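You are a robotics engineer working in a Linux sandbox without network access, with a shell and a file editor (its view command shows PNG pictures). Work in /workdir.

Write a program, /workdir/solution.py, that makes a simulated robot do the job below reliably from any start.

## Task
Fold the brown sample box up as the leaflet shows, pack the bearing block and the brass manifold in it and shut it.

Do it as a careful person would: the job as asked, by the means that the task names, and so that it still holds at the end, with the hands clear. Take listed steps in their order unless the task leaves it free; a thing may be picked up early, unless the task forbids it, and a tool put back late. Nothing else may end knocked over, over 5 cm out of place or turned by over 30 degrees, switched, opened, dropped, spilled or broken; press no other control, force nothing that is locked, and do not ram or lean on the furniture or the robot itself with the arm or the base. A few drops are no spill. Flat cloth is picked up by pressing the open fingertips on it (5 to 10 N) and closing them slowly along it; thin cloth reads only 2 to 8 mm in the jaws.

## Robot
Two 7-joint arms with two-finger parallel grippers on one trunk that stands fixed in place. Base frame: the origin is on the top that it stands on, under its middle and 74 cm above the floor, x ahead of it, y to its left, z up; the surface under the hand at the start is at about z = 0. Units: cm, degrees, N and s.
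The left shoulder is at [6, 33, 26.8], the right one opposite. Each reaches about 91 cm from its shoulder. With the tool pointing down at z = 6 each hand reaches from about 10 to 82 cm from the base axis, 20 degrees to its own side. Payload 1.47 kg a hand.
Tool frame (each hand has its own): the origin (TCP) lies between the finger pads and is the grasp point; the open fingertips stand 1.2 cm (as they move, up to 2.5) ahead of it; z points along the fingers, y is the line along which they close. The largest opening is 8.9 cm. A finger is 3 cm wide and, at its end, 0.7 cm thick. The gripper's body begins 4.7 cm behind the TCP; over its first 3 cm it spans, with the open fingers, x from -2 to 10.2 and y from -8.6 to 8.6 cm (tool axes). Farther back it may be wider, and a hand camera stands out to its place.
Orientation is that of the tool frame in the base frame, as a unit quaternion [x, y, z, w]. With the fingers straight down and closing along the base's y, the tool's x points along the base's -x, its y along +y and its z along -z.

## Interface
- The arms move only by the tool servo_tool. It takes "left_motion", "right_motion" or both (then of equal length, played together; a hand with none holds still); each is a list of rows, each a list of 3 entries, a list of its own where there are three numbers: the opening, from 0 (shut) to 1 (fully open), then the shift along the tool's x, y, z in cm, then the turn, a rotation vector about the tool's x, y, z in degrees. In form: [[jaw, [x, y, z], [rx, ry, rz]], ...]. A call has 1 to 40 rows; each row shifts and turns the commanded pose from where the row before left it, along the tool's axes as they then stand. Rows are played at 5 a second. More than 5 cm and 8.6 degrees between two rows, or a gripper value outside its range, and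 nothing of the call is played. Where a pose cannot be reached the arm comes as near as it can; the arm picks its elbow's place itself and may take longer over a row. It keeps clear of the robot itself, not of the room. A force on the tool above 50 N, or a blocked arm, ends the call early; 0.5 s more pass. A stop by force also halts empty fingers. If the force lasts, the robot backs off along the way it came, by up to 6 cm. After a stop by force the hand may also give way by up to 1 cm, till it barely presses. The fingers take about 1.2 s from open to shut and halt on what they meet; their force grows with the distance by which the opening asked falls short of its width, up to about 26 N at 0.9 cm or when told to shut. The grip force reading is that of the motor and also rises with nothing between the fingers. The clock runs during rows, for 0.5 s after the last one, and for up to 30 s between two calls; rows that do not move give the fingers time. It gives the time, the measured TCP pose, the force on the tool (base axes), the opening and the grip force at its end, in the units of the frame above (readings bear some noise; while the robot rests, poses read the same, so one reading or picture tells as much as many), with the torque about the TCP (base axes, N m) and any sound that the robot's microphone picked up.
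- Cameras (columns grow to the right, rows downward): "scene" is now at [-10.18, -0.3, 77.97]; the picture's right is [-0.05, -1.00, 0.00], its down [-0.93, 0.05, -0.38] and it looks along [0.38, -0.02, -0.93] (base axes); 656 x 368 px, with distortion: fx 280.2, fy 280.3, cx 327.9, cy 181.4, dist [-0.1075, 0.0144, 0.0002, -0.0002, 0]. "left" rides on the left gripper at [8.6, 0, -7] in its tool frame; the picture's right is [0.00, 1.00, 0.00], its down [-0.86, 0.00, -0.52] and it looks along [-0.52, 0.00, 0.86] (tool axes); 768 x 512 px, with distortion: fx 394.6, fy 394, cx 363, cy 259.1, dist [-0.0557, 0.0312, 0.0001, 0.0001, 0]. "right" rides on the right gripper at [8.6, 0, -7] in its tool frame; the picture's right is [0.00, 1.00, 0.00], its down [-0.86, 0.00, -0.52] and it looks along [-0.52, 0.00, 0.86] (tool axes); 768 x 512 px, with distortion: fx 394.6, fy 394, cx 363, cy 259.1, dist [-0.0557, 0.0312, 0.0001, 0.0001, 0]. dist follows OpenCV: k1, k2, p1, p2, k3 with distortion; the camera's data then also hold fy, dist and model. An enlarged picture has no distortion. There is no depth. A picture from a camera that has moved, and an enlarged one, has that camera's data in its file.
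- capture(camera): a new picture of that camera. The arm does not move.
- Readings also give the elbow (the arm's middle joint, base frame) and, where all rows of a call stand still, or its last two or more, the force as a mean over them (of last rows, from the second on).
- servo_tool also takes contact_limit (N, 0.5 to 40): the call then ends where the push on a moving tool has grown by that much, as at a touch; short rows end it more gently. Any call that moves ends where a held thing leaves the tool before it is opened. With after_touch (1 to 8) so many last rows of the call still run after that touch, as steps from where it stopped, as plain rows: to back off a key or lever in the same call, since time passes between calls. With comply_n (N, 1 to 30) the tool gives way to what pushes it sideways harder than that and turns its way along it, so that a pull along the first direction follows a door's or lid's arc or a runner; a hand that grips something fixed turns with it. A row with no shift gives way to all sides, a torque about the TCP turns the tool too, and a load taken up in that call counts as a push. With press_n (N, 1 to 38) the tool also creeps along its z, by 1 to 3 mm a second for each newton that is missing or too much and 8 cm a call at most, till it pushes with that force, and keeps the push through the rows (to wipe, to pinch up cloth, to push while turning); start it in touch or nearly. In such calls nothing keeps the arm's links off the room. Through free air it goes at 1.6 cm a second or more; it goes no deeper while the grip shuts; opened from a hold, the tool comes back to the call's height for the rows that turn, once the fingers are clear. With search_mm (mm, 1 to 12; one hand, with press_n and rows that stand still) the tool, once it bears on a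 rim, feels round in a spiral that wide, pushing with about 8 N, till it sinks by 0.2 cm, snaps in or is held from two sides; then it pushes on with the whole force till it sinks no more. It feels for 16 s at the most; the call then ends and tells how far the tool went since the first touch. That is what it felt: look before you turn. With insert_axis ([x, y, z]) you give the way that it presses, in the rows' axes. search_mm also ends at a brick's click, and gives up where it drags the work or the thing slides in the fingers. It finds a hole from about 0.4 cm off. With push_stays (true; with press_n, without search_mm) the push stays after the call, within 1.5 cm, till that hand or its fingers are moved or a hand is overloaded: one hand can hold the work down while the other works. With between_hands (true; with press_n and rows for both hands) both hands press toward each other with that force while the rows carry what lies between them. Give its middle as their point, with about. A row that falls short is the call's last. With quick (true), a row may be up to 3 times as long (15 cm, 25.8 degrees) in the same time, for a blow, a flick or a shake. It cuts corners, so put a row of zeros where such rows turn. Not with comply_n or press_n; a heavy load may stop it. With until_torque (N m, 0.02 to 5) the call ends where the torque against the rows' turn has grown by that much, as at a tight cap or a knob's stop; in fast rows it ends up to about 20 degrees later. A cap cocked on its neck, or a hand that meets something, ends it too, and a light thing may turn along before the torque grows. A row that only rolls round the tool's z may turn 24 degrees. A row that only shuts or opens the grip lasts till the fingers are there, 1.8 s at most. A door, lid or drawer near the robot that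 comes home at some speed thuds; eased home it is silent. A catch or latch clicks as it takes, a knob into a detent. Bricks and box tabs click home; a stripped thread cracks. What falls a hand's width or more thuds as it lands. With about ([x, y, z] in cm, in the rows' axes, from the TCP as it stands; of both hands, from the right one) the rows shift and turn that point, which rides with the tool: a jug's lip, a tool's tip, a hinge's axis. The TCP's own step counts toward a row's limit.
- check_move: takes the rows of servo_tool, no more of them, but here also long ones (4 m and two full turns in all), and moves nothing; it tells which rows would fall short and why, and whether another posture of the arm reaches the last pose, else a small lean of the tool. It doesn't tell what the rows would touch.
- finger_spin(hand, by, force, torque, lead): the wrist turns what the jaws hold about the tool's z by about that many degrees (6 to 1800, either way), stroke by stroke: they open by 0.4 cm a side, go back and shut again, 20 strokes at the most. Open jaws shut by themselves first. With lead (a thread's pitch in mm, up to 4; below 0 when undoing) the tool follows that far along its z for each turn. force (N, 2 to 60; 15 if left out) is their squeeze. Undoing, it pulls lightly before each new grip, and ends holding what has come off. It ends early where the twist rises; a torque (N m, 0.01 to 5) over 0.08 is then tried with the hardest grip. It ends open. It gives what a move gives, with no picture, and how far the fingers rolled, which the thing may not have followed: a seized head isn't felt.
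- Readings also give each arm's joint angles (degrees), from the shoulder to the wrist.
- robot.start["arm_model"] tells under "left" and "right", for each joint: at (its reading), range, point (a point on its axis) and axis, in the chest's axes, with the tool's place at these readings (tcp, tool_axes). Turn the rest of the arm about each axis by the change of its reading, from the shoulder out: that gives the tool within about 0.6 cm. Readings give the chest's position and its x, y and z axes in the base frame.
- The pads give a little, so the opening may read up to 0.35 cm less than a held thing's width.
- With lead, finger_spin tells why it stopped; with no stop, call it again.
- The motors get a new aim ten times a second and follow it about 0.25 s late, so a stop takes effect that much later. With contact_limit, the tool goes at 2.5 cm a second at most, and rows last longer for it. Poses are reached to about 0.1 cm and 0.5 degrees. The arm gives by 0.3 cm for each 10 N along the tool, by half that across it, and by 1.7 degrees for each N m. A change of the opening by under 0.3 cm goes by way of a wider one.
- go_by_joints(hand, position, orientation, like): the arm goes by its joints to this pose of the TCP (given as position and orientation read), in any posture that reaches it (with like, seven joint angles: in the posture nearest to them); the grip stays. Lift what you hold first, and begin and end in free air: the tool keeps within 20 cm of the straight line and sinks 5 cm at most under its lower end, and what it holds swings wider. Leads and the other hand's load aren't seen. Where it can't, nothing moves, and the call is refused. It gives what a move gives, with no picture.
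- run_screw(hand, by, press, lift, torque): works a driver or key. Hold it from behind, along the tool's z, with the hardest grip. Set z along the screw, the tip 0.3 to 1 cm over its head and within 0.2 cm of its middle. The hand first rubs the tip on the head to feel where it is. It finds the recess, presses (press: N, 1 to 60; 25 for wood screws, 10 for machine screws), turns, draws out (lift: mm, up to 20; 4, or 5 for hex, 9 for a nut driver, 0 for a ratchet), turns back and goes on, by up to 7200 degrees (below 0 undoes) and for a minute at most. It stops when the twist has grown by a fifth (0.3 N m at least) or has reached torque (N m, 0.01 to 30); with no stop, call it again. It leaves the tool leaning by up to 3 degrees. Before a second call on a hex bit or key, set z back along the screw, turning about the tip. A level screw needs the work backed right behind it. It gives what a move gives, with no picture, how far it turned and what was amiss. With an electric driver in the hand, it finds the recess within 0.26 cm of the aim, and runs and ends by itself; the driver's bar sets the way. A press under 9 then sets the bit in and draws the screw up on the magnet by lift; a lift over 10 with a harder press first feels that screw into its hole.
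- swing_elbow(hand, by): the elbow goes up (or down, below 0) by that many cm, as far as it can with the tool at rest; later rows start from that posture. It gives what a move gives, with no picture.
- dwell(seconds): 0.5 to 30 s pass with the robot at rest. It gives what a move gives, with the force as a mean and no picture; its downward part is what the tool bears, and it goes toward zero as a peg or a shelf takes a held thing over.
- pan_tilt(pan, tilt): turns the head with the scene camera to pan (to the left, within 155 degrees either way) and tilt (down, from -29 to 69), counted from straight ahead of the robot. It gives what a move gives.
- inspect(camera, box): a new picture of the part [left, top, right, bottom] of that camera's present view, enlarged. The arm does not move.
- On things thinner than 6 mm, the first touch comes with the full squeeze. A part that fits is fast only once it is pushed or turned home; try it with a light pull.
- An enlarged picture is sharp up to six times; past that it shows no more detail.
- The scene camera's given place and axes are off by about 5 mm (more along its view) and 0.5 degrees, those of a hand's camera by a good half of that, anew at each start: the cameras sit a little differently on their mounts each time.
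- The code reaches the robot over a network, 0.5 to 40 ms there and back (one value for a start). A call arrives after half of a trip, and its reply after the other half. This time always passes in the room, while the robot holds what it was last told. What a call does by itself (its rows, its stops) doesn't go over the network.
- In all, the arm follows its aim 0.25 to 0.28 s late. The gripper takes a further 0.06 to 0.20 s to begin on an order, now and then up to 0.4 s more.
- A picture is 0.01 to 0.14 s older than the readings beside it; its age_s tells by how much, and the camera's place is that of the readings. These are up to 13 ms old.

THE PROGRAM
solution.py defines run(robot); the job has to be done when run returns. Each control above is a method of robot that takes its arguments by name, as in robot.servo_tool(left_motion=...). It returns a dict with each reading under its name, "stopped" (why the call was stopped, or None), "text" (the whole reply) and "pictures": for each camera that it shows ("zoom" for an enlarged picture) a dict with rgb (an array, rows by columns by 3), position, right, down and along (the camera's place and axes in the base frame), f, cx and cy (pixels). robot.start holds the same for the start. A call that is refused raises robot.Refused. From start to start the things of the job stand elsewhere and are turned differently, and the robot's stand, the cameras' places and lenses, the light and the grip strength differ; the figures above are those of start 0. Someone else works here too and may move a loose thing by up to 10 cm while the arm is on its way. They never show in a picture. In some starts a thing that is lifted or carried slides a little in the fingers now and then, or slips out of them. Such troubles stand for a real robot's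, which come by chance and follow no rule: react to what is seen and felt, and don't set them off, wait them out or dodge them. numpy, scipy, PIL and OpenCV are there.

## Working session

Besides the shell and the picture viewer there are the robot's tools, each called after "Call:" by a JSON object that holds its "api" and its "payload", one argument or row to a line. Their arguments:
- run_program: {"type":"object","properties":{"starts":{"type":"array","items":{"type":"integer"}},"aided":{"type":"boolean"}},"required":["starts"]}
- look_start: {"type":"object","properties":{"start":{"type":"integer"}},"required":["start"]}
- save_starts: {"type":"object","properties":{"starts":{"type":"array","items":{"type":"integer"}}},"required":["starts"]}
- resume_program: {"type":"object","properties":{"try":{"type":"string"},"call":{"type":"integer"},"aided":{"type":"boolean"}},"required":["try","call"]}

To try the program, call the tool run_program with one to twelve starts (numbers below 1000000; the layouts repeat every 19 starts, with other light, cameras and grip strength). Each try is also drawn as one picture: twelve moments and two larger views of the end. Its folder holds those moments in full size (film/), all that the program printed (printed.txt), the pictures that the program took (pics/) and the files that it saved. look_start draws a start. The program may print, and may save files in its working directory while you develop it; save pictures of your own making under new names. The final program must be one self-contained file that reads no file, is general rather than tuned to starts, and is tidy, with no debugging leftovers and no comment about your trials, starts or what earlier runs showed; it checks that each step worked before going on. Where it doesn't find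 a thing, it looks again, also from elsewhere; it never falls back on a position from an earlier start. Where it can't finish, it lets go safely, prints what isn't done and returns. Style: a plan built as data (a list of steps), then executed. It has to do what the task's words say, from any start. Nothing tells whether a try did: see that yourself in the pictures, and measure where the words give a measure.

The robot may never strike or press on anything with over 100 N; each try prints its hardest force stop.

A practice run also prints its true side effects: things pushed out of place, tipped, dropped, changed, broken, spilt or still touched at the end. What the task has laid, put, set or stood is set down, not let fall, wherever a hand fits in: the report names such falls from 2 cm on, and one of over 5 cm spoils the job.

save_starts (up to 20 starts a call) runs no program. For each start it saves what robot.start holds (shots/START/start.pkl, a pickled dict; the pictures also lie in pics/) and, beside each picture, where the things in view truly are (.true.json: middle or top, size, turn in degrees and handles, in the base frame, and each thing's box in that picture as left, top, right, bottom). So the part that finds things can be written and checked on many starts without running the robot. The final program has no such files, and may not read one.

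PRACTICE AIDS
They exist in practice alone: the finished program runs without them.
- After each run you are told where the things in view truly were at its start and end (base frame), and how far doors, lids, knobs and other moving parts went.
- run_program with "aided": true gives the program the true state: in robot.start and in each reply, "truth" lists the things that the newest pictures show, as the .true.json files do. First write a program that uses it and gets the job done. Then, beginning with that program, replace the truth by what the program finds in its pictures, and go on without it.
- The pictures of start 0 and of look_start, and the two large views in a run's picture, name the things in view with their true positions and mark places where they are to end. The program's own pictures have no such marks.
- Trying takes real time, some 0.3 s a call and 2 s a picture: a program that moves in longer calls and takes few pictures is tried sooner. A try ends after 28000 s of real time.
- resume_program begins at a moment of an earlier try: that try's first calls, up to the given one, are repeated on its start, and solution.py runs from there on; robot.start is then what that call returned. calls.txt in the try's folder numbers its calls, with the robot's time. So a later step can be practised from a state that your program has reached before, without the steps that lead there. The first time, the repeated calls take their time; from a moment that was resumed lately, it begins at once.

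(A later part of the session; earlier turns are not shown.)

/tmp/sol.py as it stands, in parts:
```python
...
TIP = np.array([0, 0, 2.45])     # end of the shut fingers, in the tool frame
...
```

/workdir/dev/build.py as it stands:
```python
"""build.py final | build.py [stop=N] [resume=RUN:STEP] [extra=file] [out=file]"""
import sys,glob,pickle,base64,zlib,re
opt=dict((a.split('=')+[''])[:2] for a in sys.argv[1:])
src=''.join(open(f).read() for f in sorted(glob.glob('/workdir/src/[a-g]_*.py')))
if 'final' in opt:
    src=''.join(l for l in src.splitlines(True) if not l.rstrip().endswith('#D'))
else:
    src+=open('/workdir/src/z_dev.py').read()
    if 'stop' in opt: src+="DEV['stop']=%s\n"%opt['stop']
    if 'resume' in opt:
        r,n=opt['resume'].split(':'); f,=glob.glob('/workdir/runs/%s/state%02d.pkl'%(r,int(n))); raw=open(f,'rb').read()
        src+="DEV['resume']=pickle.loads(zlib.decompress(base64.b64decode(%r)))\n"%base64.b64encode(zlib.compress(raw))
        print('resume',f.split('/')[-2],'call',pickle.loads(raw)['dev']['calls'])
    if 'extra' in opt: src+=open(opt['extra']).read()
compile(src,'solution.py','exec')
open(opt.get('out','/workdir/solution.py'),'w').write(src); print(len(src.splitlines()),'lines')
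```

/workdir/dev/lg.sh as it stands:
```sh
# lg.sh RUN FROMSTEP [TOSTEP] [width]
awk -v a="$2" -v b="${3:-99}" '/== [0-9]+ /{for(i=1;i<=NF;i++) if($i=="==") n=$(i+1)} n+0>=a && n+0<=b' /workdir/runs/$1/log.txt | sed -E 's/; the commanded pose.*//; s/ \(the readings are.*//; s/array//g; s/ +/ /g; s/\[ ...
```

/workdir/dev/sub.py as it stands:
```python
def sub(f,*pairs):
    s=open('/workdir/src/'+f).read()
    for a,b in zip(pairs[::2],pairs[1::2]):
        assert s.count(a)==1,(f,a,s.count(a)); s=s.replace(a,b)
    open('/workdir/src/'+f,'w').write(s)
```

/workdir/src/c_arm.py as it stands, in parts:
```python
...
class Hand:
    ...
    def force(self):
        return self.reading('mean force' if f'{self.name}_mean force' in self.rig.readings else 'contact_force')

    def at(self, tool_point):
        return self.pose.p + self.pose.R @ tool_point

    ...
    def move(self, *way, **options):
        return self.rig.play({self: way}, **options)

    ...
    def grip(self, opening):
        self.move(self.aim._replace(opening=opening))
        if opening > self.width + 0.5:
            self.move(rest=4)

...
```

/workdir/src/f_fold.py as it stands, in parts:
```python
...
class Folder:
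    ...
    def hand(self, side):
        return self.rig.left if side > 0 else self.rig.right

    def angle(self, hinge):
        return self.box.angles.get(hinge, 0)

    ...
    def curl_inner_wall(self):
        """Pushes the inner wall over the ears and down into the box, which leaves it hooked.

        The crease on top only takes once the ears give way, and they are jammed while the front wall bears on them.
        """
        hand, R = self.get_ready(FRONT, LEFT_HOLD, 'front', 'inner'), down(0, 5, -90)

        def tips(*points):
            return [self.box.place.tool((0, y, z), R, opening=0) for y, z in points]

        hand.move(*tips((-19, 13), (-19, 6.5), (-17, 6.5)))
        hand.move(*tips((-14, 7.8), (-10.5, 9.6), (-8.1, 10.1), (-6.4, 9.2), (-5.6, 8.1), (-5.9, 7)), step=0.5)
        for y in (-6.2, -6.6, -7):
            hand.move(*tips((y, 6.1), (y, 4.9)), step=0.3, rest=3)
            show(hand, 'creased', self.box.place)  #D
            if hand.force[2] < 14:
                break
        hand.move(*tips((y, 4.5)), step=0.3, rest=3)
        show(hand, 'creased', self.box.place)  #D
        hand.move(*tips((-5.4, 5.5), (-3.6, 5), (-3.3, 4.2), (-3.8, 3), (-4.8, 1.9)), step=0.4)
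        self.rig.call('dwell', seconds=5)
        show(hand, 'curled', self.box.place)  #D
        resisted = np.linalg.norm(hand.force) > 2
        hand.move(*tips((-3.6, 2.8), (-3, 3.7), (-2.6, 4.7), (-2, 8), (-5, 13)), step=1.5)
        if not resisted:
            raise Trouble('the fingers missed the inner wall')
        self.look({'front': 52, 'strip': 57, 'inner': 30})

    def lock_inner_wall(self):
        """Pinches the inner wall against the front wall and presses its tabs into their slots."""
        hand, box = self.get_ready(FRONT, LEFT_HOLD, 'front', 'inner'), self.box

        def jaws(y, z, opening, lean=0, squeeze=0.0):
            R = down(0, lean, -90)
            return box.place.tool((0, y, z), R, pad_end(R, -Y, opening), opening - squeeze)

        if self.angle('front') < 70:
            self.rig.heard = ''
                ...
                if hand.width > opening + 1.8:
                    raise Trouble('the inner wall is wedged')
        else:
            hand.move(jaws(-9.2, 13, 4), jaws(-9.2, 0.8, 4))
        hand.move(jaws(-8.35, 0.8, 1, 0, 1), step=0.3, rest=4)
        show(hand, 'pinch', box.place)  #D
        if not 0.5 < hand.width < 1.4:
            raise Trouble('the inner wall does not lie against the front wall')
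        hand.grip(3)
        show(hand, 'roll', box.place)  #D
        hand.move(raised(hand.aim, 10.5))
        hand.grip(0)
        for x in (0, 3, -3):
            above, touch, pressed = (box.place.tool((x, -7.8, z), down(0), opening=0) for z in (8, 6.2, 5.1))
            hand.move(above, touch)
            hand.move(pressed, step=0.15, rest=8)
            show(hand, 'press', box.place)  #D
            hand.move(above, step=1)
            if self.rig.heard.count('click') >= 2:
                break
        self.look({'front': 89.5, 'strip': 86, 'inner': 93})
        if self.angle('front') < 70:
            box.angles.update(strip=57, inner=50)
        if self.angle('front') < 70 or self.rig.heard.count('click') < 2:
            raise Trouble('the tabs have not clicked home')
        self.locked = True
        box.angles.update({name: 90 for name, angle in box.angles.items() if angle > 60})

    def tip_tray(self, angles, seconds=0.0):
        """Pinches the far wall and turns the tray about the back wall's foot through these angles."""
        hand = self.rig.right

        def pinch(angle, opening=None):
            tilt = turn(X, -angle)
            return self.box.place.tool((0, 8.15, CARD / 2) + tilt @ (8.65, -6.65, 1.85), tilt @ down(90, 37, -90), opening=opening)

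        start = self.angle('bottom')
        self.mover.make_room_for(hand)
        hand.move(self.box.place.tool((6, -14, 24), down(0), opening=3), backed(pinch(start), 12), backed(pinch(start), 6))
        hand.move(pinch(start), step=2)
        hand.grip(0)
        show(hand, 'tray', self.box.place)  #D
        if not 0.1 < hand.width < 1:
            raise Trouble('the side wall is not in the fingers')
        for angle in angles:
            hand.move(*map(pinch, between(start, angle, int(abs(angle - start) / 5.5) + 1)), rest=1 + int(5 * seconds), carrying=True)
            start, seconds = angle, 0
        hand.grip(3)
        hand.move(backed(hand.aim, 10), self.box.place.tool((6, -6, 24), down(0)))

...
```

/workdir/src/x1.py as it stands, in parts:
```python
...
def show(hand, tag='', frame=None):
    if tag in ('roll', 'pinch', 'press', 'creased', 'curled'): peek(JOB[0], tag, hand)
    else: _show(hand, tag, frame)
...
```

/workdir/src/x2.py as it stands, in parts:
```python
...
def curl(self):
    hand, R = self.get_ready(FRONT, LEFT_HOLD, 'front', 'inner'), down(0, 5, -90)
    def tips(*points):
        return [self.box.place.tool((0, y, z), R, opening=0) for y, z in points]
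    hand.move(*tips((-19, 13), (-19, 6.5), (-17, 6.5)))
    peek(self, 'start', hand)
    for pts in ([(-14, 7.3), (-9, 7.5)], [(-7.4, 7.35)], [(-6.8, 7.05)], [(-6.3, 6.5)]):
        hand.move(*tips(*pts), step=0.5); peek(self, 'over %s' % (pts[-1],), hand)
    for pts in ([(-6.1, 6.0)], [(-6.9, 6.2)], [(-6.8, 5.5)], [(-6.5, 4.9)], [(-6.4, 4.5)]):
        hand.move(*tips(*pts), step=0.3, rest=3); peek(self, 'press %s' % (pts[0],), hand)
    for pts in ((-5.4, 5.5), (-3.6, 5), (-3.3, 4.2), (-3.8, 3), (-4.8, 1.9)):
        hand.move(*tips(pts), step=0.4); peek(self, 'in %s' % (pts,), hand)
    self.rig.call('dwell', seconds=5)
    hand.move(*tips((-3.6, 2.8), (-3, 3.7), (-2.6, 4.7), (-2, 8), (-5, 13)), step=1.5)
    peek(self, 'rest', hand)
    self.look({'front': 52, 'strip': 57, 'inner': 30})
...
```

```bash
cd /workdir; r=$(ls -d runs/* | tail -1); echo $r; cat $r/log.txt | grep -v bear | cut -c1-150
```

```text
runs/083_start31
  517 == 13 roll the inner wall over the ears  call 306  real 1
  525   start f=42 s=1(1) i=23 ears 86 86 walls 86.2 83.8 tip [-16.73   6.61] F [-0.  0.] w 0.01 box [26.8, -2.5, 0.1] L [-0. -1. 30.]
  529   over (-9, 7.5) f=85 s=3(4) i=27 ears 89 89 walls 85.7 83.4 tip [-8.89  7.57] F [-1.  2.] w 0.01 box [26.8, -2.5, 0.1] L [ 0.  0. 29.]
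  530   over (-7.4, 7.35) f=91 s=10(10) i=34 ears 100 96 walls 85.5 83.3 tip [-7.44  7.28] F [-5.  2.] w 0.01 box [26.8, -2.5, 0.1] L [ 0. -0. 30.]
  531   over (-6.8, 7.05) f=92 s=14(14) i=40 ears 116 106 walls 85.1 83.1 tip [-7.03  7.05] F [-7.  3.] w 0.01 box [26.8, -2.5, 0.1] L [-0.  1. 30.]
  532   over (-6.3, 6.5) f=92 s=31(31) i=43 ears 118 107 walls 84.7 83.1 tip [-6.34  6.62] F [-4.  6.] w 0.01 box [26.8, -2.5, 0.1] L [ 1.  1. 30.]
  534   press (-6.1, 6.0) f=92 s=46(46) i=42 ears 115 107 walls 84.5 83.1 tip [-6.08  6.23] F [-4.  8.] w 0.01 box [26.8, -2.5, 0.1] L [ 0.  0. 30.]
  536   press (-6.9, 6.2) f=88 s=44(44) i=40 ears 89 90 walls 84.6 83.1 tip [-6.59  6.47] F [0. 6.] w 0.01 box [26.8, -2.5, 0.1] L [ 0.  1. 30.]
  537   press (-6.8, 5.5) f=87 s=56(57) i=41 ears 90 92 walls 84.8 83.4 tip [-6.47  6.08] F [ 1. 12.] w 0.01 box [26.8, -2.5, 0.1] L [ 0.  1. 30.]
  539   press (-6.5, 4.9) f=91 s=61(61) i=46 ears 96 96 walls 85.3 85.3 tip [-6.1   5.75] F [-3. 20.] w 0.01 box [26.8, -2.5, 0.1] L [ 0.  0. 30.]
  541   press (-6.4, 4.5) f=91 s=64(62) i=58 ears 94 94 walls 86.0 86.0 tip [-5.83  5.32] F [-0. 18.] w 0.01 box [26.8, -2.5, 0.1] L [ 0.  1. 30.]
  542   in (-5.4, 5.5) f=91 s=58(58) i=44 ears 93 93 walls 86.3 86.2 tip [-5.11  5.72] F [-1.  3.] w 0.01 box [26.8, -2.5, 0.1] L [ 0.  0. 31.]
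  544   in (-3.6, 5) f=90 s=58(59) i=48 ears 93 94 walls 86.5 86.1 tip [-3.43  5.1 ] F [-1.  3.] w 0.01 box [26.8, -2.5, 0.1] L [ 1. -0. 30.]
  545   in (-3.3, 4.2) f=90 s=63(62) i=52 ears 93 94 walls 86.7 86.3 tip [-3.08  4.33] F [-0.  2.] w 0.01 box [26.8, -2.5, 0.1] L [-0.  0. 30.]
  546   in (-3.8, 3) f=90 s=68(67) i=62 ears 94 94 walls 87.0 86.8 tip [-3.42  3.25] F [2. 3.] w 0.01 box [26.8, -2.5, 0.1] L [ 1.  0. 30.]
  548   in (-4.8, 1.9) f=88 s=76(76) i=79 ears 89 89 walls 87.9 87.9 tip [-4.53  2.18] F [1. 4.] w 0.01 box [26.8, -2.5, 0.1] L [ 0.  0. 30.]
  556   rest f=52 s=44(44) i=45 ears 86 86 walls 87.0 84.5 tip [-4.98 13.08] F [ 0. -0.] w 0.01 box [26.8, -2.5, 0.1] L [-0.  0. 30.]
  559   [70r] f=52 i=45 s=44
  559   <70> box (26.9 -2.6 -2.9) err 0.09 -0.08 0.1 nw=88 fw=85 fbe=88 ffe=88 nfe=88 nbe=88 f=50 s=57 i=24 sh 1.00
  559   <70> box (26.9 -2.6 -2.9) err 0.09 -0.08 0.1  sh 1.00
  559 == 14 click the tabs home  call 344  real 102
  569   roll f=87 s=29(30) i=70 ears 89 89 walls 86.3 83.9 tip [-5.51  4.22] F [-7. 15.] w 5.77 box [26.8, -2.5, 0.1] L [ 0.  0. 30.]
  571   roll f=85 s=41(41) i=75 ears 89 89 walls 86.3 84.0 tip [-5.73  3.  ] F [-9. 11.] w 5.38 box [26.8, -2.5, 0.1] L [ 0.  1. 30.]
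  573   roll f=87 s=37(38) i=91 ears 89 89 walls 86.3 84.8 tip [-5.9   2.05] F [-4.  7.] w 4.82 box [26.8, -2.5, 0.1] L [ 0.  0. 30.]
  574   roll f=89 s=45(44) i=106 ears 90 90 walls 86.3 85.9 tip [-6.48  1.09] F [-2.  1.] w 3.39 box [26.8, -2.5, 0.1] L [ 0.  0. 30.]
  576   roll f=89 s=54(53) i=108 ears 90 90 walls 86.9 86.9 tip [-6.92  0.76] F [-5.  4.] w 2.55 box [26.8, -2.5, 0.1] L [ 0.  1. 30.]
  578   roll f=89 s=59(60) i=109 ears 90 90 walls 87.8 87.8 tip [-7.2   0.62] F [-4.  0.] w 1.95 box [26.8, -2.4, 0.1] L [ 0.  1. 30.]
  580   roll f=90 s=62(62) i=118 ears 90 90 walls 88.0 88.0 tip [-7.7   0.64] F [-3.  0.] w 0.96 box [26.8, -2.4, 0.2] L [-0.  1. 31.]
  582   pinch f=90 s=62(62) i=118 ears 90 90 walls 88.0 88.0 tip [-7.71  0.75] F [ 1. -0.] w 0.87 box [26.8, -2.4, 0.3] L [-0.  1. 31.]
  584   roll f=89 s=62(62) i=104 ears 90 90 walls 88.0 88.0 tip [-7.64  1.03] F [ 1. -1.] w 3.06 box [26.8, -2.4, 0.1] L [-0.  1. 31.]
  592   press f=53 s=45(45) i=76 ears 88 90 walls 90.3 90.0 tip [-7.38  5.74] F [ 1. 16.] w 0.01 box [26.8, -2.5, 0.1] L [ 0.  1. 30.]
  598   press f=54 s=45(44) i=76 ears 88 91 walls 90.3 90.0 tip [-7.26  5.75] F [ 1. 16.] w 0.01 box [26.8, -2.5, 0.1] L [ 0.  1. 30.]
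  604   press f=53 s=45(45) i=76 ears 90 92 walls 90.3 90.0 tip [-7.37  5.74] F [-2. 19.] w 0.01 box [26.8, -2.5, 0.1] L [ 0.  0. 30.]
  609   [71r] i=68
  609   <71> box (26.8 -2.7 -2.8) err 0.03 -0.16 0.2 s=86 i=21 sh 1.00
  609   <71> box (26.8 -2.7 -2.8) err 0.04 -0.16 0.2 i=15 sh 1.00
  609 TROUBLE the tabs have not clicked home
  609     l tip [-0.04  5.85  0.3 ] err [ 0.47 -0.46  0.73] F [ 1  0 30] w 0.0 [ 144  -24 -110  167  -12  -11   39]
  609     r tip [ -0.1  -21.87  24.92] err [-0.11  0.02 -0.08] F [ 0  0 -1] w 0.01 [ 14 -56   6 151   5  84 110]
  613 PRINT Not done: click the tabs home; fold the back wall; fold the far wing; fold the near wing; fold the f
  613 END call 384 real 228
```

```bash
cd /workdir; python - <<'E'
s=open('src/x2.py').read()
s=s.replace("([(-6.1, 6.0)], [(-6.9, 6.2)], [(-6.8, 5.5)], [(-6.5, 4.9)], [(-6.4, 4.5)])","([(-6.1, 6.0)], [(-7.0, 6.2)], [(-7.1, 5.5)], [(-7.1, 5.0)], [(-7.0, 4.6)], [(-6.8, 4.3)])")
open('src/x2.py','w').write(s)
E
python dev/build.py resume=079_start31:13 extra=src/x2.py stop=15
```

```text
resume 079_start31 call 306
1847 lines
```

Call:
{"api": "resume_program", "payload": {
  "try": "079_start31",
  "call": 306,
  "aided": true
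}}

```text
start 31: the program ran to its end; ended at 612 s after 80 calls; force stops 0; side effects: none; picture: runs/084_start31/film.png
truly, at the start (base frame, cm): brown sample box middle [1.7, -17.7, 0.2], turned -4.0 degrees; bearing block middle [50.9, -42.0, 0.9], turned -179.0 degrees; brown sample box inside top [1.7, -17.5, 0.3], turned -4.0 degrees; brass manifold middle [33.9, 26.1, 0.9], turned -66.0 degrees; stapler arm middle [39.5, -40.9, 4.1], turned to -0.0 degrees (shut 0.0, open 9.0); stapler middle [39.5, -41.0, 1.6], turned 77.0 degrees; leaflet middle [39.3, -8.5, 13.3], turned -86.0 degrees; brown sample box right front ear middle [12.2, -29.3, 0.2], turned to -0.0 degrees (shut 90.0, open 0.0)
truly, at the end (base frame, cm): brown sample box middle [26.8, -2.3, 0.2], turned -3.0 degrees; brown sample box inside top [26.8, -2.2, 0.3], turned -3.0 degrees; brass manifold middle [48.3, 25.8, 0.9], turned -67.0 degrees; brown sample box left back ear middle [21.3, 6.0, 3.1], turned to 85.5 degrees (shut 90.0, open 0.0); brown sample box right back ear middle [33.1, 5.4, 3.1], turned to 85.9 degrees (shut 90.0, open 0.0); brown sample box back wall middle [27.3, 8.6, 0.2], turned to 0.0 degrees (shut 90.0, open 0.0); brown sample box lid middle [27.8, 19.0, 0.2], turned to -0.0 degrees (shut 90.0, open 0.0); brown sample box wall top middle [26.3, -13.9, 4.8], turned to 51.0 degrees (shut 90.0, open 0.0); brown sample box inner wall middle [26.4, -11.2, 5.7], turned to 64.1 degrees (shut 90.0, open 0.0); brown sample box left lid wing middle [17.5, 19.8, 0.2], turned to 0.3 degrees (shut 90.0, open 0.0); brown sample box left side middle [18.0, -1.9, 2.9], turned to 87.0 degrees (shut 90.0, open 0.0); brown sample box right lid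 wing middle [38.1, 18.8, 0.2], turned to 0.7 degrees (shut 90.0, open 0.0); brown sample box right side middle [35.7, -2.8, 2.9], turned to 85.5 degrees (shut 90.0, open 0.0); brown sample box front wall middle [26.4, -12.2, 2.3], turned to 51.1 degrees (shut 90.0, open 0.0); brown sample box left front ear middle [20.6, -10.1, 3.1], turned to 85.7 degrees (shut 90.0, open 0.0); brown sample box right front ear middle [32.4, -10.6, 3.1], turned to 86.3 degrees (shut 90.0, open 0.0)
truly, parts that move: stapler arm turns from 0 (shut) to 9 (open) degrees: -0 at the start, -0 to -0 on the way, -0 at the end; brown sample box right front ear turns from 90 (shut) to 0 (open) degrees: -0 at the start, -0 to 106.8 on the way, 86.3 at the end; brown sample box back wall turns from 90 (shut) to 0 (open) degrees: 0.4 at the start, 0 to 0.8 on the way, 0 at the end; brown sample box left back ear turns from 90 (shut) to 0 (open) degrees: 85.5 at the start, 85.5 to 85.5 on the way, 85.5 at the end; brown sample box right back ear turns from 90 (shut) to 0 (open) degrees: 85.9 at the start, 85.9 to 85.9 on the way, 85.9 at the end; brown sample box left side turns from 90 (shut) to 0 (open) degrees: 86.2 at the start, 84.6 to 90.3 on the way, 87 at the end; brown sample box right side turns from 90 (shut) to 0 (open) degrees: 83.8 at the start, 83 to 90.2 on the way, 85.5 at the end; brown sample box lid turns from 90 (shut) to 0 (open) degrees: -0.4 at the start, -0.5 to -0 on the way, -0 at the end
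```

```bash
cd /workdir; r=$(ls -d runs/* | tail -1); echo $r; cat $r/log.txt | grep -v bear | cut -c1-120; grep -h "roll f\|pinch f\|press f\|creased f\|curled f" runs/075*/log.txt | cut -c1-110
```

```text
runs/084_start31
  517 == 13 roll the inner wall over the ears  call 306  real 2
  525   start f=42 s=1(1) i=23 ears 86 86 walls 86.2 83.8 tip [-16.77   6.6 ] F [-0.  0.] w 0.01 box [26.8, -2.5, 0.1] L
  529   over (-9, 7.5) f=85 s=3(4) i=26 ears 89 89 walls 85.7 83.4 tip [-8.97  7.57] F [-2. -0.] w 0.01 box [26.8, -2.5,
  530   over (-7.4, 7.35) f=91 s=9(10) i=34 ears 97 94 walls 85.5 83.3 tip [-7.42  7.32] F [-4.  2.] w 0.01 box [26.8, -
  531   over (-6.8, 7.05) f=92 s=15(14) i=41 ears 112 104 walls 85.2 83.1 tip [-6.96  7.1 ] F [-6.  2.] w 0.01 box [26.8
  532   over (-6.3, 6.5) f=92 s=30(30) i=43 ears 117 106 walls 84.8 83.0 tip [-6.34  6.67] F [-4.  4.] w 0.01 box [26.8,
  534   press (-6.1, 6.0) f=92 s=44(45) i=42 ears 115 107 walls 84.6 83.0 tip [-6.05  6.26] F [-5.  8.] w 0.01 box [26.8
  536   press (-7.0, 6.2) f=87 s=44(43) i=40 ears 89 89 walls 84.7 83.1 tip [-6.68  6.52] F [0. 6.] w 0.01 box [26.8, -2
  538   press (-7.1, 5.5) f=85 s=56(57) i=41 ears 89 89 walls 84.7 83.3 tip [-6.71  6.09] F [ 1. 12.] w 0.01 box [26.8, 
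  539   press (-7.1, 5.0) f=86 s=64(64) i=46 ears 89 89 walls 85.1 85.2 tip [-6.57  5.79] F [ 1. 17.] w 0.01 box [26.8, 
  541   press (-7.0, 4.6) f=88 s=89(89) i=43 ears 89 89 walls 88.9 88.9 tip [-6.41  5.2 ] F [ 3. 12.] w 0.01 box [26.8, 
  542   press (-6.8, 4.3) f=88 s=90(90) i=42 ears 90 90 walls 89.1 89.1 tip [-6.36  5.13] F [-1. 16.] w 0.01 box [26.8, 
  544   in (-5.4, 5.5) f=86 s=76(75) i=32 ears 89 89 walls 88.8 86.8 tip [-5.27  5.54] F [-0.  1.] w 0.01 box [26.8, -2.
  545   in (-3.6, 5) f=86 s=75(74) i=33 ears 89 89 walls 88.2 86.7 tip [-3.43  5.11] F [-0.  1.] w 0.01 box [26.8, -2.5,
  547   in (-3.3, 4.2) f=88 s=78(78) i=36 ears 89 91 walls 88.1 87.5 tip [-2.98  4.37] F [-0.  2.] w 0.01 box [26.8, -2.
  548   in (-3.8, 3) f=88 s=83(84) i=46 ears 89 89 walls 88.4 88.4 tip [-3.56  3.17] F [2. 2.] w 0.01 box [26.8, -2.5, 0
  549   in (-4.8, 1.9) f=89 s=89(89) i=67 ears 90 90 walls 89.0 89.0 tip [-4.53  1.99] F [3. 4.] w 0.01 box [26.8, -2.5,
  558   rest f=51 s=51(52) i=37 ears 86 86 walls 87.0 84.5 tip [-4.97 13.01] F [ 0. -0.] w 0.01 box [26.8, -2.5, 0.1] L 
  561   [70r] f=51 i=37 s=52
  561   <70> box (26.8 -2.6 -2.7) err 0.04 -0.15 0.3 nw=88 fw=85 fbe=88 ffe=88 nfe=88 nbe=88 f=50 s=57 i=27 sh 1.00
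  561   <70> box (26.8 -2.7 -2.7) err 0.03 -0.17 0.3 i=30 sh 1.00
  561 == 14 click the tabs home  call 346  real 85
  571   roll f=87 s=39(39) i=59 ears 89 89 walls 86.3 83.9 tip [-5.37  4.35] F [-7. 16.] w 5.86 box [26.8, -2.5, 0.1] L 
  572   roll f=85 s=49(49) i=65 ears 89 89 walls 86.3 84.3 tip [-5.62  3.09] F [-6. 10.] w 5.52 box [26.8, -2.5, 0.1] L 
  574   roll f=87 s=42(43) i=85 ears 89 89 walls 86.3 84.9 tip [-5.8   2.06] F [-1.  6.] w 4.89 box [26.8, -2.5, 0.1] L 
  576   roll f=88 s=54(54) i=94 ears 89 89 walls 86.4 86.3 tip [-6.33  1.08] F [-3.  2.] w 3.56 box [26.8, -2.5, 0.1] L 
  578   roll f=89 s=60(59) i=102 ears 90 90 walls 87.1 87.1 tip [-6.82  0.77] F [-5.  4.] w 2.57 box [26.8, -2.5, 0.1] L
  579   roll f=90 s=64(63) i=109 ears 90 90 walls 87.6 87.6 tip [-7.27  0.58] F [-1. -0.] w 1.67 box [26.8, -2.5, 0.1] L
  580   roll f=90 s=70(70) i=110 ears 90 90 walls 88.3 88.3 tip [-7.62  0.63] F [-3. -0.] w 0.92 box [26.8, -2.5, 0.2] L
  582   pinch f=90 s=72(70) i=110 ears 90 90 walls 88.3 88.3 tip [-7.62  0.7 ] F [ 2. -1.] w 0.92 box [26.8, -2.5, 0.2] 
  583   roll f=90 s=70(70) i=109 ears 90 90 walls 88.4 88.4 tip [-7.73  0.85] F [ 1. -1.] w 3.06 box [26.8, -2.5, 0.1] L
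  590   press f=90 s=69(69) i=110 ears 90 90 walls 88.3 88.3 tip [-7.55  5.91] F [-9. 23.] w 0.0 box [26.8, -2.4, 0.1] L
  596   press f=52 s=50(50) i=71 ears 88 89 walls 90.3 90.2 tip [-7.3   5.78] F [ 1. 14.] w 0.0 box [26.8, -2.5, 0.1] L 
  602   press f=54 s=51(51) i=69 ears 89 92 walls 90.2 90.0 tip [-7.39  5.74] F [-2. 20.] w 0.0 box [26.8, -2.5, 0.1] L 
  607   [71r] i=64
  607   <71> box (26.8 -2.6 -2.7) err 0.04 -0.14 0.3 s=86 i=20 sh 1.00
  607   <71> box (26.8 -2.6 -2.7) err 0.05 -0.14 0.3 i=15 sh 1.00
  607 TROUBLE the tabs have not clicked home
  607     l tip [-0.03  5.83  0.3 ] err [ 0.48 -0.46  0.73] F [ 0  1 30] w 0.0 [ 144  -24 -110  167  -12  -11   39]
  607     r tip [ -0.1  -21.87  24.81] err [-0.09  0.15 -0.19] F [-1 -2  0] w 0.0 [ 13 -56   6 151   6  84 109]
  612 PRINT Not done: click the tabs home; fold the back wall; fold the far wing; fold the near wing; fold the f
  612 END call 386 real 165
  507   creased f=86 s=81(81) i=29 ears 89 89 walls 87.9 87.9 tip [-5.77  5.39] F [2. 8.] w 0.01 box [27.2, -2
  509   creased f=87 s=90(90) i=28 ears 89 89 walls 89.4 89.4 tip [-5.73  5.04] F [1. 9.] w 0.01 box [27.2, -2
  519   curled f=90 s=98(98) i=52 ears 90 90 walls 90.0 90.1 tip [-4.36  2.19] F [2. 4.] w 0.01 box [27.2, -2.
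  534   roll f=88 s=44(45) i=45 ears 89 90 walls 85.6 84.6 tip [-5.5   4.47] F [-7. 20.] w 5.98 box [27.2, -2.
  536   roll f=85 s=58(58) i=50 ears 89 89 walls 85.6 84.7 tip [-5.77  3.11] F [-8. 13.] w 5.74 box [27.2, -2.
  538   roll f=86 s=56(56) i=65 ears 89 89 walls 85.6 85.3 tip [-5.88  2.11] F [-2.  7.] w 5.3 box [27.2, -2.7
  540   roll f=88 s=53(52) i=97 ears 89 89 walls 86.0 86.0 tip [-6.62  1.05] F [-2.  1.] w 3.54 box [27.2, -2.
  541   roll f=89 s=60(59) i=102 ears 90 90 walls 87.1 87.1 tip [-7.12  0.77] F [-9.  6.] w 2.55 box [27.2, -2
  543   roll f=90 s=73(72) i=100 ears 90 90 walls 88.2 88.2 tip [-7.53  0.63] F [-9.  2.] w 1.61 box [27.2, -2
  545   roll f=90 s=70(70) i=108 ears 90 90 walls 88.2 88.2 tip [-7.76  0.62] F [-7.  0.] w 1.16 box [27.2, -2
  547   pinch f=90 s=72(71) i=110 ears 90 90 walls 88.4 88.4 tip [-7.86  0.63] F [-4.  0.] w 0.93 box [27.2, -
  548   roll f=90 s=75(75) i=104 ears 90 90 walls 88.5 88.5 tip [-7.85  0.63] F [ 0. -0.] w 2.98 box [27.2, -2
  555   press f=90 s=81(82) i=98 ears 91 91 walls 88.8 88.8 tip [-7.5   5.79] F [-2. 16.] w 0.01 box [27.2, -2
```

```bash
cd /workdir; cat > /tmp/ed.py <<'E'
exec(open('dev/sub.py').read())
sub('f_fold.py','''        The crease on top only takes once the ears give way, and they are jammed while the front wall bears on them.
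''','''        Of the two creases on top, the outer one has to go first, so the fingers push close to it. It goes all the
        way only once the ears give, and they are jammed while the front wall bears on them; so the fingers draw back.
''','''        hand.move(*tips((-14, 7.8), (-10.5, 9.6), (-8.1, 10.1), (-6.4, 9.2), (-5.6, 8.1), (-5.9, 7)), step=0.5)
        for y in (-6.2, -6.6, -7):
            hand.move(*tips((y, 6.1), (y, 4.9)), step=0.3, rest=3)
            show(hand, 'creased', self.box.place)  #D
            if hand.force[2] < 14:
                break
        hand.move(*tips((y, 4.5)), step=0.3, rest=3)
        show(hand, 'creased', self.box.place)  #D
''','''        hand.move(*tips((-14, 7.3), (-9, 7.5), (-7.4, 7.35), (-6.8, 7.05), (-6.3, 6.5), (-6.1, 6)), step=0.4, rest=1)
        show(hand, 'creased', self.box.place)  #D
        for y in (-7, -7.3, -7.6):
            hand.move(*tips((y, 6.2), (y - 0.1, 5), (y, 4.6)), step=0.3, rest=5)
            show(hand, 'creased', self.box.place)  #D
            if hand.at(TIP)[2] < 5.4:
                break
        hand.move(*tips((y + 0.2, 4.3)), step=0.3, rest=15)
        show(hand, 'creased', self.box.place)  #D
''','''        hand.grip(3)
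        show(hand, 'roll', box.place)  #D
''','''        hand.move(jaws(-8.35, 0.8, 1.5), jaws(-8.35, 2, 1.5), step=0.4, rest=1)
        show(hand, 'roll', box.place)  #D
        hand.move(jaws(-8.35, 2, 0.9, 0, 0.45), rest=4)
        show(hand, 'roll', box.place)  #D
        hand.move(jaws(-8.35, 0.6, 0.9, 0, 0.45), step=0.2, rest=3)
        show(hand, 'roll', box.place)  #D
        hand.grip(3)
        show(hand, 'roll', box.place)  #D
''')
E
python /tmp/ed.py; python dev/build.py resume=079_start31:13 extra=src/x1.py stop=15
```

```text
resume 079_start31 call 306
1838 lines
```

Call:
{"api": "resume_program", "payload": {
  "try": "079_start31",
  "call": 306,
  "aided": true
}}

```text
start 31: the program ran to its end; ended at 598 s after 51 calls; force stops 0; side effects: sb box is still touched; picture: runs/085_start31/film.png
truly, at the start (base frame, cm): brown sample box middle [1.7, -17.7, 0.2], turned -4.0 degrees; bearing block middle [50.9, -42.0, 0.9], turned -179.0 degrees; brown sample box inside top [1.7, -17.5, 0.3], turned -4.0 degrees; brass manifold middle [33.9, 26.1, 0.9], turned -66.0 degrees; stapler arm middle [39.5, -40.9, 4.1], turned to -0.0 degrees (shut 0.0, open 9.0); stapler middle [39.5, -41.0, 1.6], turned 77.0 degrees; leaflet middle [39.3, -8.5, 13.3], turned -86.0 degrees; brown sample box right front ear middle [12.2, -29.3, 0.2], turned to -0.0 degrees (shut 90.0, open 0.0)
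truly, at the end (base frame, cm): brown sample box middle [26.8, -2.5, 0.1], turned -3.0 degrees; brown sample box inside top [26.8, -2.3, 0.3], turned -3.0 degrees; brass manifold middle [48.3, 25.8, 0.9], turned -67.0 degrees; brown sample box back wall middle [27.3, 8.4, 0.2], turned to 0.4 degrees (shut 90.0, open 0.0); brown sample box left back ear middle [21.4, 5.9, 2.9], turned to 85.5 degrees (shut 90.0, open 0.0); brown sample box right back ear middle [32.9, 5.3, 2.9], turned to 85.9 degrees (shut 90.0, open 0.0); brown sample box left side middle [18.1, -2.1, 2.9], turned to 89.0 degrees (shut 90.0, open 0.0); brown sample box right side middle [35.5, -2.9, 2.9], turned to 89.0 degrees (shut 90.0, open 0.0); brown sample box inner wall middle [26.4, -9.9, 3.0], turned to 95.3 degrees (shut 90.0, open 0.0); brown sample box lid middle [27.8, 18.8, 0.2], turned to -0.4 degrees (shut 90.0, open 0.0); brown sample box front wall middle [26.4, -10.6, 2.9], turned to 89.5 degrees (shut 90.0, open 0.0); brown sample box wall top middle [26.4, -10.3, 5.7], turned to 83.9 degrees (shut 90.0, open 0.0); brown sample box right front ear middle [32.2, -10.6, 3.0], turned to 89.6 degrees (shut 90.0, open 0.0); brown sample box left lid wing middle [17.5, 19.7, 0.2], turned to 0.3 degrees (shut 90.0, open 0.0); brown sample box right lid wing middle [38.1, 18.7, 0.2], turned to 0.7 degrees (shut 90.0, open 0.0); brown sample box lid flap middle [28.3, 28.8, 0.2], turned to 0.1 degrees (shut 90.0, open 0.0)
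truly, parts that move: stapler arm turns from 0 (shut) to 9 (open) degrees: -0 at the start, -0 to -0 on the way, -0 at the end; brown sample box right front ear turns from 90 (shut) to 0 (open) degrees: -0 at the start, -0 to 105.1 on the way, 89.6 at the end; brown sample box back wall turns from 90 (shut) to 0 (open) degrees: 0.4 at the start, 0.4 to 1 on the way, 0.4 at the end; brown sample box left back ear turns from 90 (shut) to 0 (open) degrees: 85.5 at the start, 85.5 to 85.5 on the way, 85.5 at the end; brown sample box right back ear turns from 90 (shut) to 0 (open) degrees: 85.9 at the start, 85.9 to 85.9 on the way, 85.9 at the end; brown sample box left side turns from 90 (shut) to 0 (open) degrees: 86.2 at the start, 85.1 to 89.1 on the way, 89 at the end; brown sample box right side turns from 90 (shut) to 0 (open) degrees: 83.8 at the start, 83 to 89.1 on the way, 89 at the end; brown sample box lid turns from 90 (shut) to 0 (open) degrees: -0.4 at the start, -0.5 to -0.4 on the way, -0.4 at the end
```

```bash
cd /workdir; r=$(ls -d runs/* | tail -1); echo $r; cat $r/log.txt | grep -v bear | cut -c1-140
```

```text
runs/085_start31
  517 == 13 roll the inner wall over the ears  call 306  real 2
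  532   creased f=92 s=46(46) i=42 ears 115 105 walls 85.1 83.0 tip [-6.01  6.19] F [-4.  7.] w 0.01 box [26.8, -2.5, 0.1] L [ 0.  1. 31.]
  536   creased f=88 s=84(85) i=46 ears 89 89 walls 88.5 88.5 tip [-6.36  5.21] F [ 3. 12.] w 0.01 box [26.8, -2.5, 0.1] L [ 0.  0. 30.]
  540   creased f=88 s=90(90) i=42 ears 89 89 walls 89.1 89.1 tip [-6.32  5.14] F [ 0. 18.] w 0.01 box [26.8, -2.5, 0.1] L [ 0.  0. 30.]
  550   curled f=88 s=88(88) i=66 ears 90 90 walls 89.0 89.0 tip [-4.45  1.95] F [2. 2.] w 0.01 box [26.8, -2.5, 0.1] L [ 0.  0. 30.]
  556   [70r] f=50 i=37 s=51
  556   <70> box (26.9 -2.7 -2.8) err 0.06 -0.17 0.2 nw=88 fw=85 fbe=88 ffe=88 nfe=88 nbe=88 f=48 s=57 i=30 sh 1.00
  556   <70> box (26.9 -2.7 -2.8) err 0.06 -0.17 0.2  sh 1.00
  556 == 14 click the tabs home  call 322  real 93
  566   roll f=85 s=40(40) i=57 ears 89 89 walls 86.3 83.9 tip [-5.5   4.29] F [-7. 15.] w 5.83 box [26.8, -2.5, 0.1] L [ 0.  0. 30.]
  567   roll f=84 s=48(49) i=63 ears 89 89 walls 86.3 84.1 tip [-5.59  3.1 ] F [-3.  9.] w 5.66 box [26.8, -2.5, 0.1] L [-0.  1. 30.]
  569   roll f=86 s=40(40) i=85 ears 89 89 walls 86.3 84.9 tip [-5.77  2.04] F [3. 5.] w 5.02 box [26.8, -2.5, 0.1] L [ 0.  1. 30.]
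  571   roll f=89 s=55(54) i=98 ears 90 90 walls 86.5 86.5 tip [-6.47  0.93] F [ 4. -0.] w 3.26 box [26.8, -2.5, 0.1] L [ 0.  0. 30.]
  573   roll f=89 s=60(60) i=103 ears 90 90 walls 87.2 87.2 tip [-6.92  0.75] F [-4.  2.] w 2.42 box [26.8, -2.5, 0.1] L [ 0.  0. 30.]
  574   roll f=90 s=63(64) i=109 ears 90 90 walls 87.7 87.7 tip [-7.29  0.59] F [-2. -0.] w 1.6 box [26.8, -2.5, 0.1] L [ 0.  1. 30.]
  576   roll f=90 s=72(72) i=108 ears 90 90 walls 88.4 88.4 tip [-7.64  0.58] F [-4.  0.] w 0.92 box [26.8, -2.5, 0.1] L [ 0.  1. 31.]
  578   pinch f=90 s=73(72) i=108 ears 90 90 walls 88.4 88.4 tip [-7.64  0.78] F [ 1. -0.] w 0.92 box [26.8, -2.5, 0.2] L [-0.  1. 31.]
  580   roll f=90 s=72(72) i=106 ears 90 90 walls 88.4 88.4 tip [-7.41  1.98] F [-0. -1.] w 1.52 box [26.8, -2.5, 0.1] L [ 1.  0. 31.]
  582   roll f=90 s=73(73) i=107 ears 90 90 walls 88.5 88.5 tip [-7.63  1.91] F [ 3. -0.] w 0.91 box [26.8, -2.5, 0.1] L [ 0.  1. 31.]
  584    >> heard: click, click
  584   roll f=90 s=81(81) i=100 ears 90 90 walls 88.9 88.9 tip [-7.64  1.26] F [-5. 20.] w 0.91 box [26.8, -2.5, 0.1] L [-0.  1. 30.]
  586   roll f=90 s=81(81) i=98 ears 90 90 walls 88.9 88.9 tip [-7.66  1.26] F [0. 0.] w 2.96 box [26.8, -2.5, 0.1] L [ 0.  1. 30.]
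  593   press f=90 s=84(84) i=96 ears 90 90 walls 89.0 89.0 tip [-7.45  5.8 ] F [-4. 20.] w 0.0 box [26.8, -2.5, 0.1] L [ 0.  1. 30.]
  598   [71r] nw=89 fw=89 i=95 f=90 s=84 nfe=90 ffe=90
  598   <71> box (26.8 -2.8 -2.8) err 0.02 -0.33 0.2 nw=90 fw=90 f=103 s=86 i=93 sh 1.00
  598   <71> box (26.8 -2.8 -2.8) err 0.02 -0.34 0.2 f=108 sh 1.00
  598 PRINT The box is folded, packed and shut.
  598 END call 357 real 194
```

```bash
cd /workdir; cat > /tmp/ed.py <<'E'
exec(open('dev/sub.py').read())
sub('f_fold.py','''        hand.move(jaws(-8.35, 0.8, 1.5), jaws(-8.35, 2, 1.5), step=0.4, rest=1)
        show(hand, 'roll', box.place)  #D
        hand.move(jaws(-8.35, 2, 0.9, 0, 0.45), rest=4)
        show(hand, 'roll', box.place)  #D
        hand.move(jaws(-8.35, 0.6, 0.9, 0, 0.45), step=0.2, rest=3)
        show(hand, 'roll', box.place)  #D
        hand.grip(3)
        show(hand, 'roll', box.place)  #D
''','''        for squeeze in (0.45, 0.7):
            hand.move(jaws(-8.35, 0.8, 1.5), jaws(-8.35, 2, 1.5), step=0.4, rest=1)
            hand.move(jaws(-8.35, 2, 0.9, 0, squeeze), rest=4)
            hand.move(jaws(-8.35, 0.6, 0.9, 0, squeeze), step=0.2, rest=3, contact_limit=35)
            show(hand, 'seat', box.place)  #D
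            if self.tabs_clicked():
                break
        hand.grip(3)
''','''            if self.rig.heard.count('click') >= 2:
                break
''','''            if self.tabs_clicked():
                break
''','''        if self.angle('front') < 70 or self.rig.heard.count('click') < 2:
''','''        if self.angle('front') < 70 or not self.tabs_clicked():
''','''    def tip_tray(self''','''    def tabs_clicked(self):
        return self.rig.heard.count('click') >= 2

    def tip_tray(self''','''        """Pinches the inner wall against the front wall and presses its tabs into their slots."""''','''        """Pinches the inner wall against the front wall, strokes its tabs down into their slots and presses on top."""''')
E
python /tmp/ed.py; python dev/build.py; cat dev/tr.sh
```

```text
1819 lines
for r in runs/$1_*; do echo "--- $r"; sh dev/lg.sh $(basename $r) 0 99 ${2:-130} | awk '/== [0-9]+ /{n=$3} {print "s" n, $0}' | grep -E "TROUBLE|>>|PRINT|LOST|END|Error" | grep -vE "click|as much as was asked|row [45] \(.* the held thing left"; done
```

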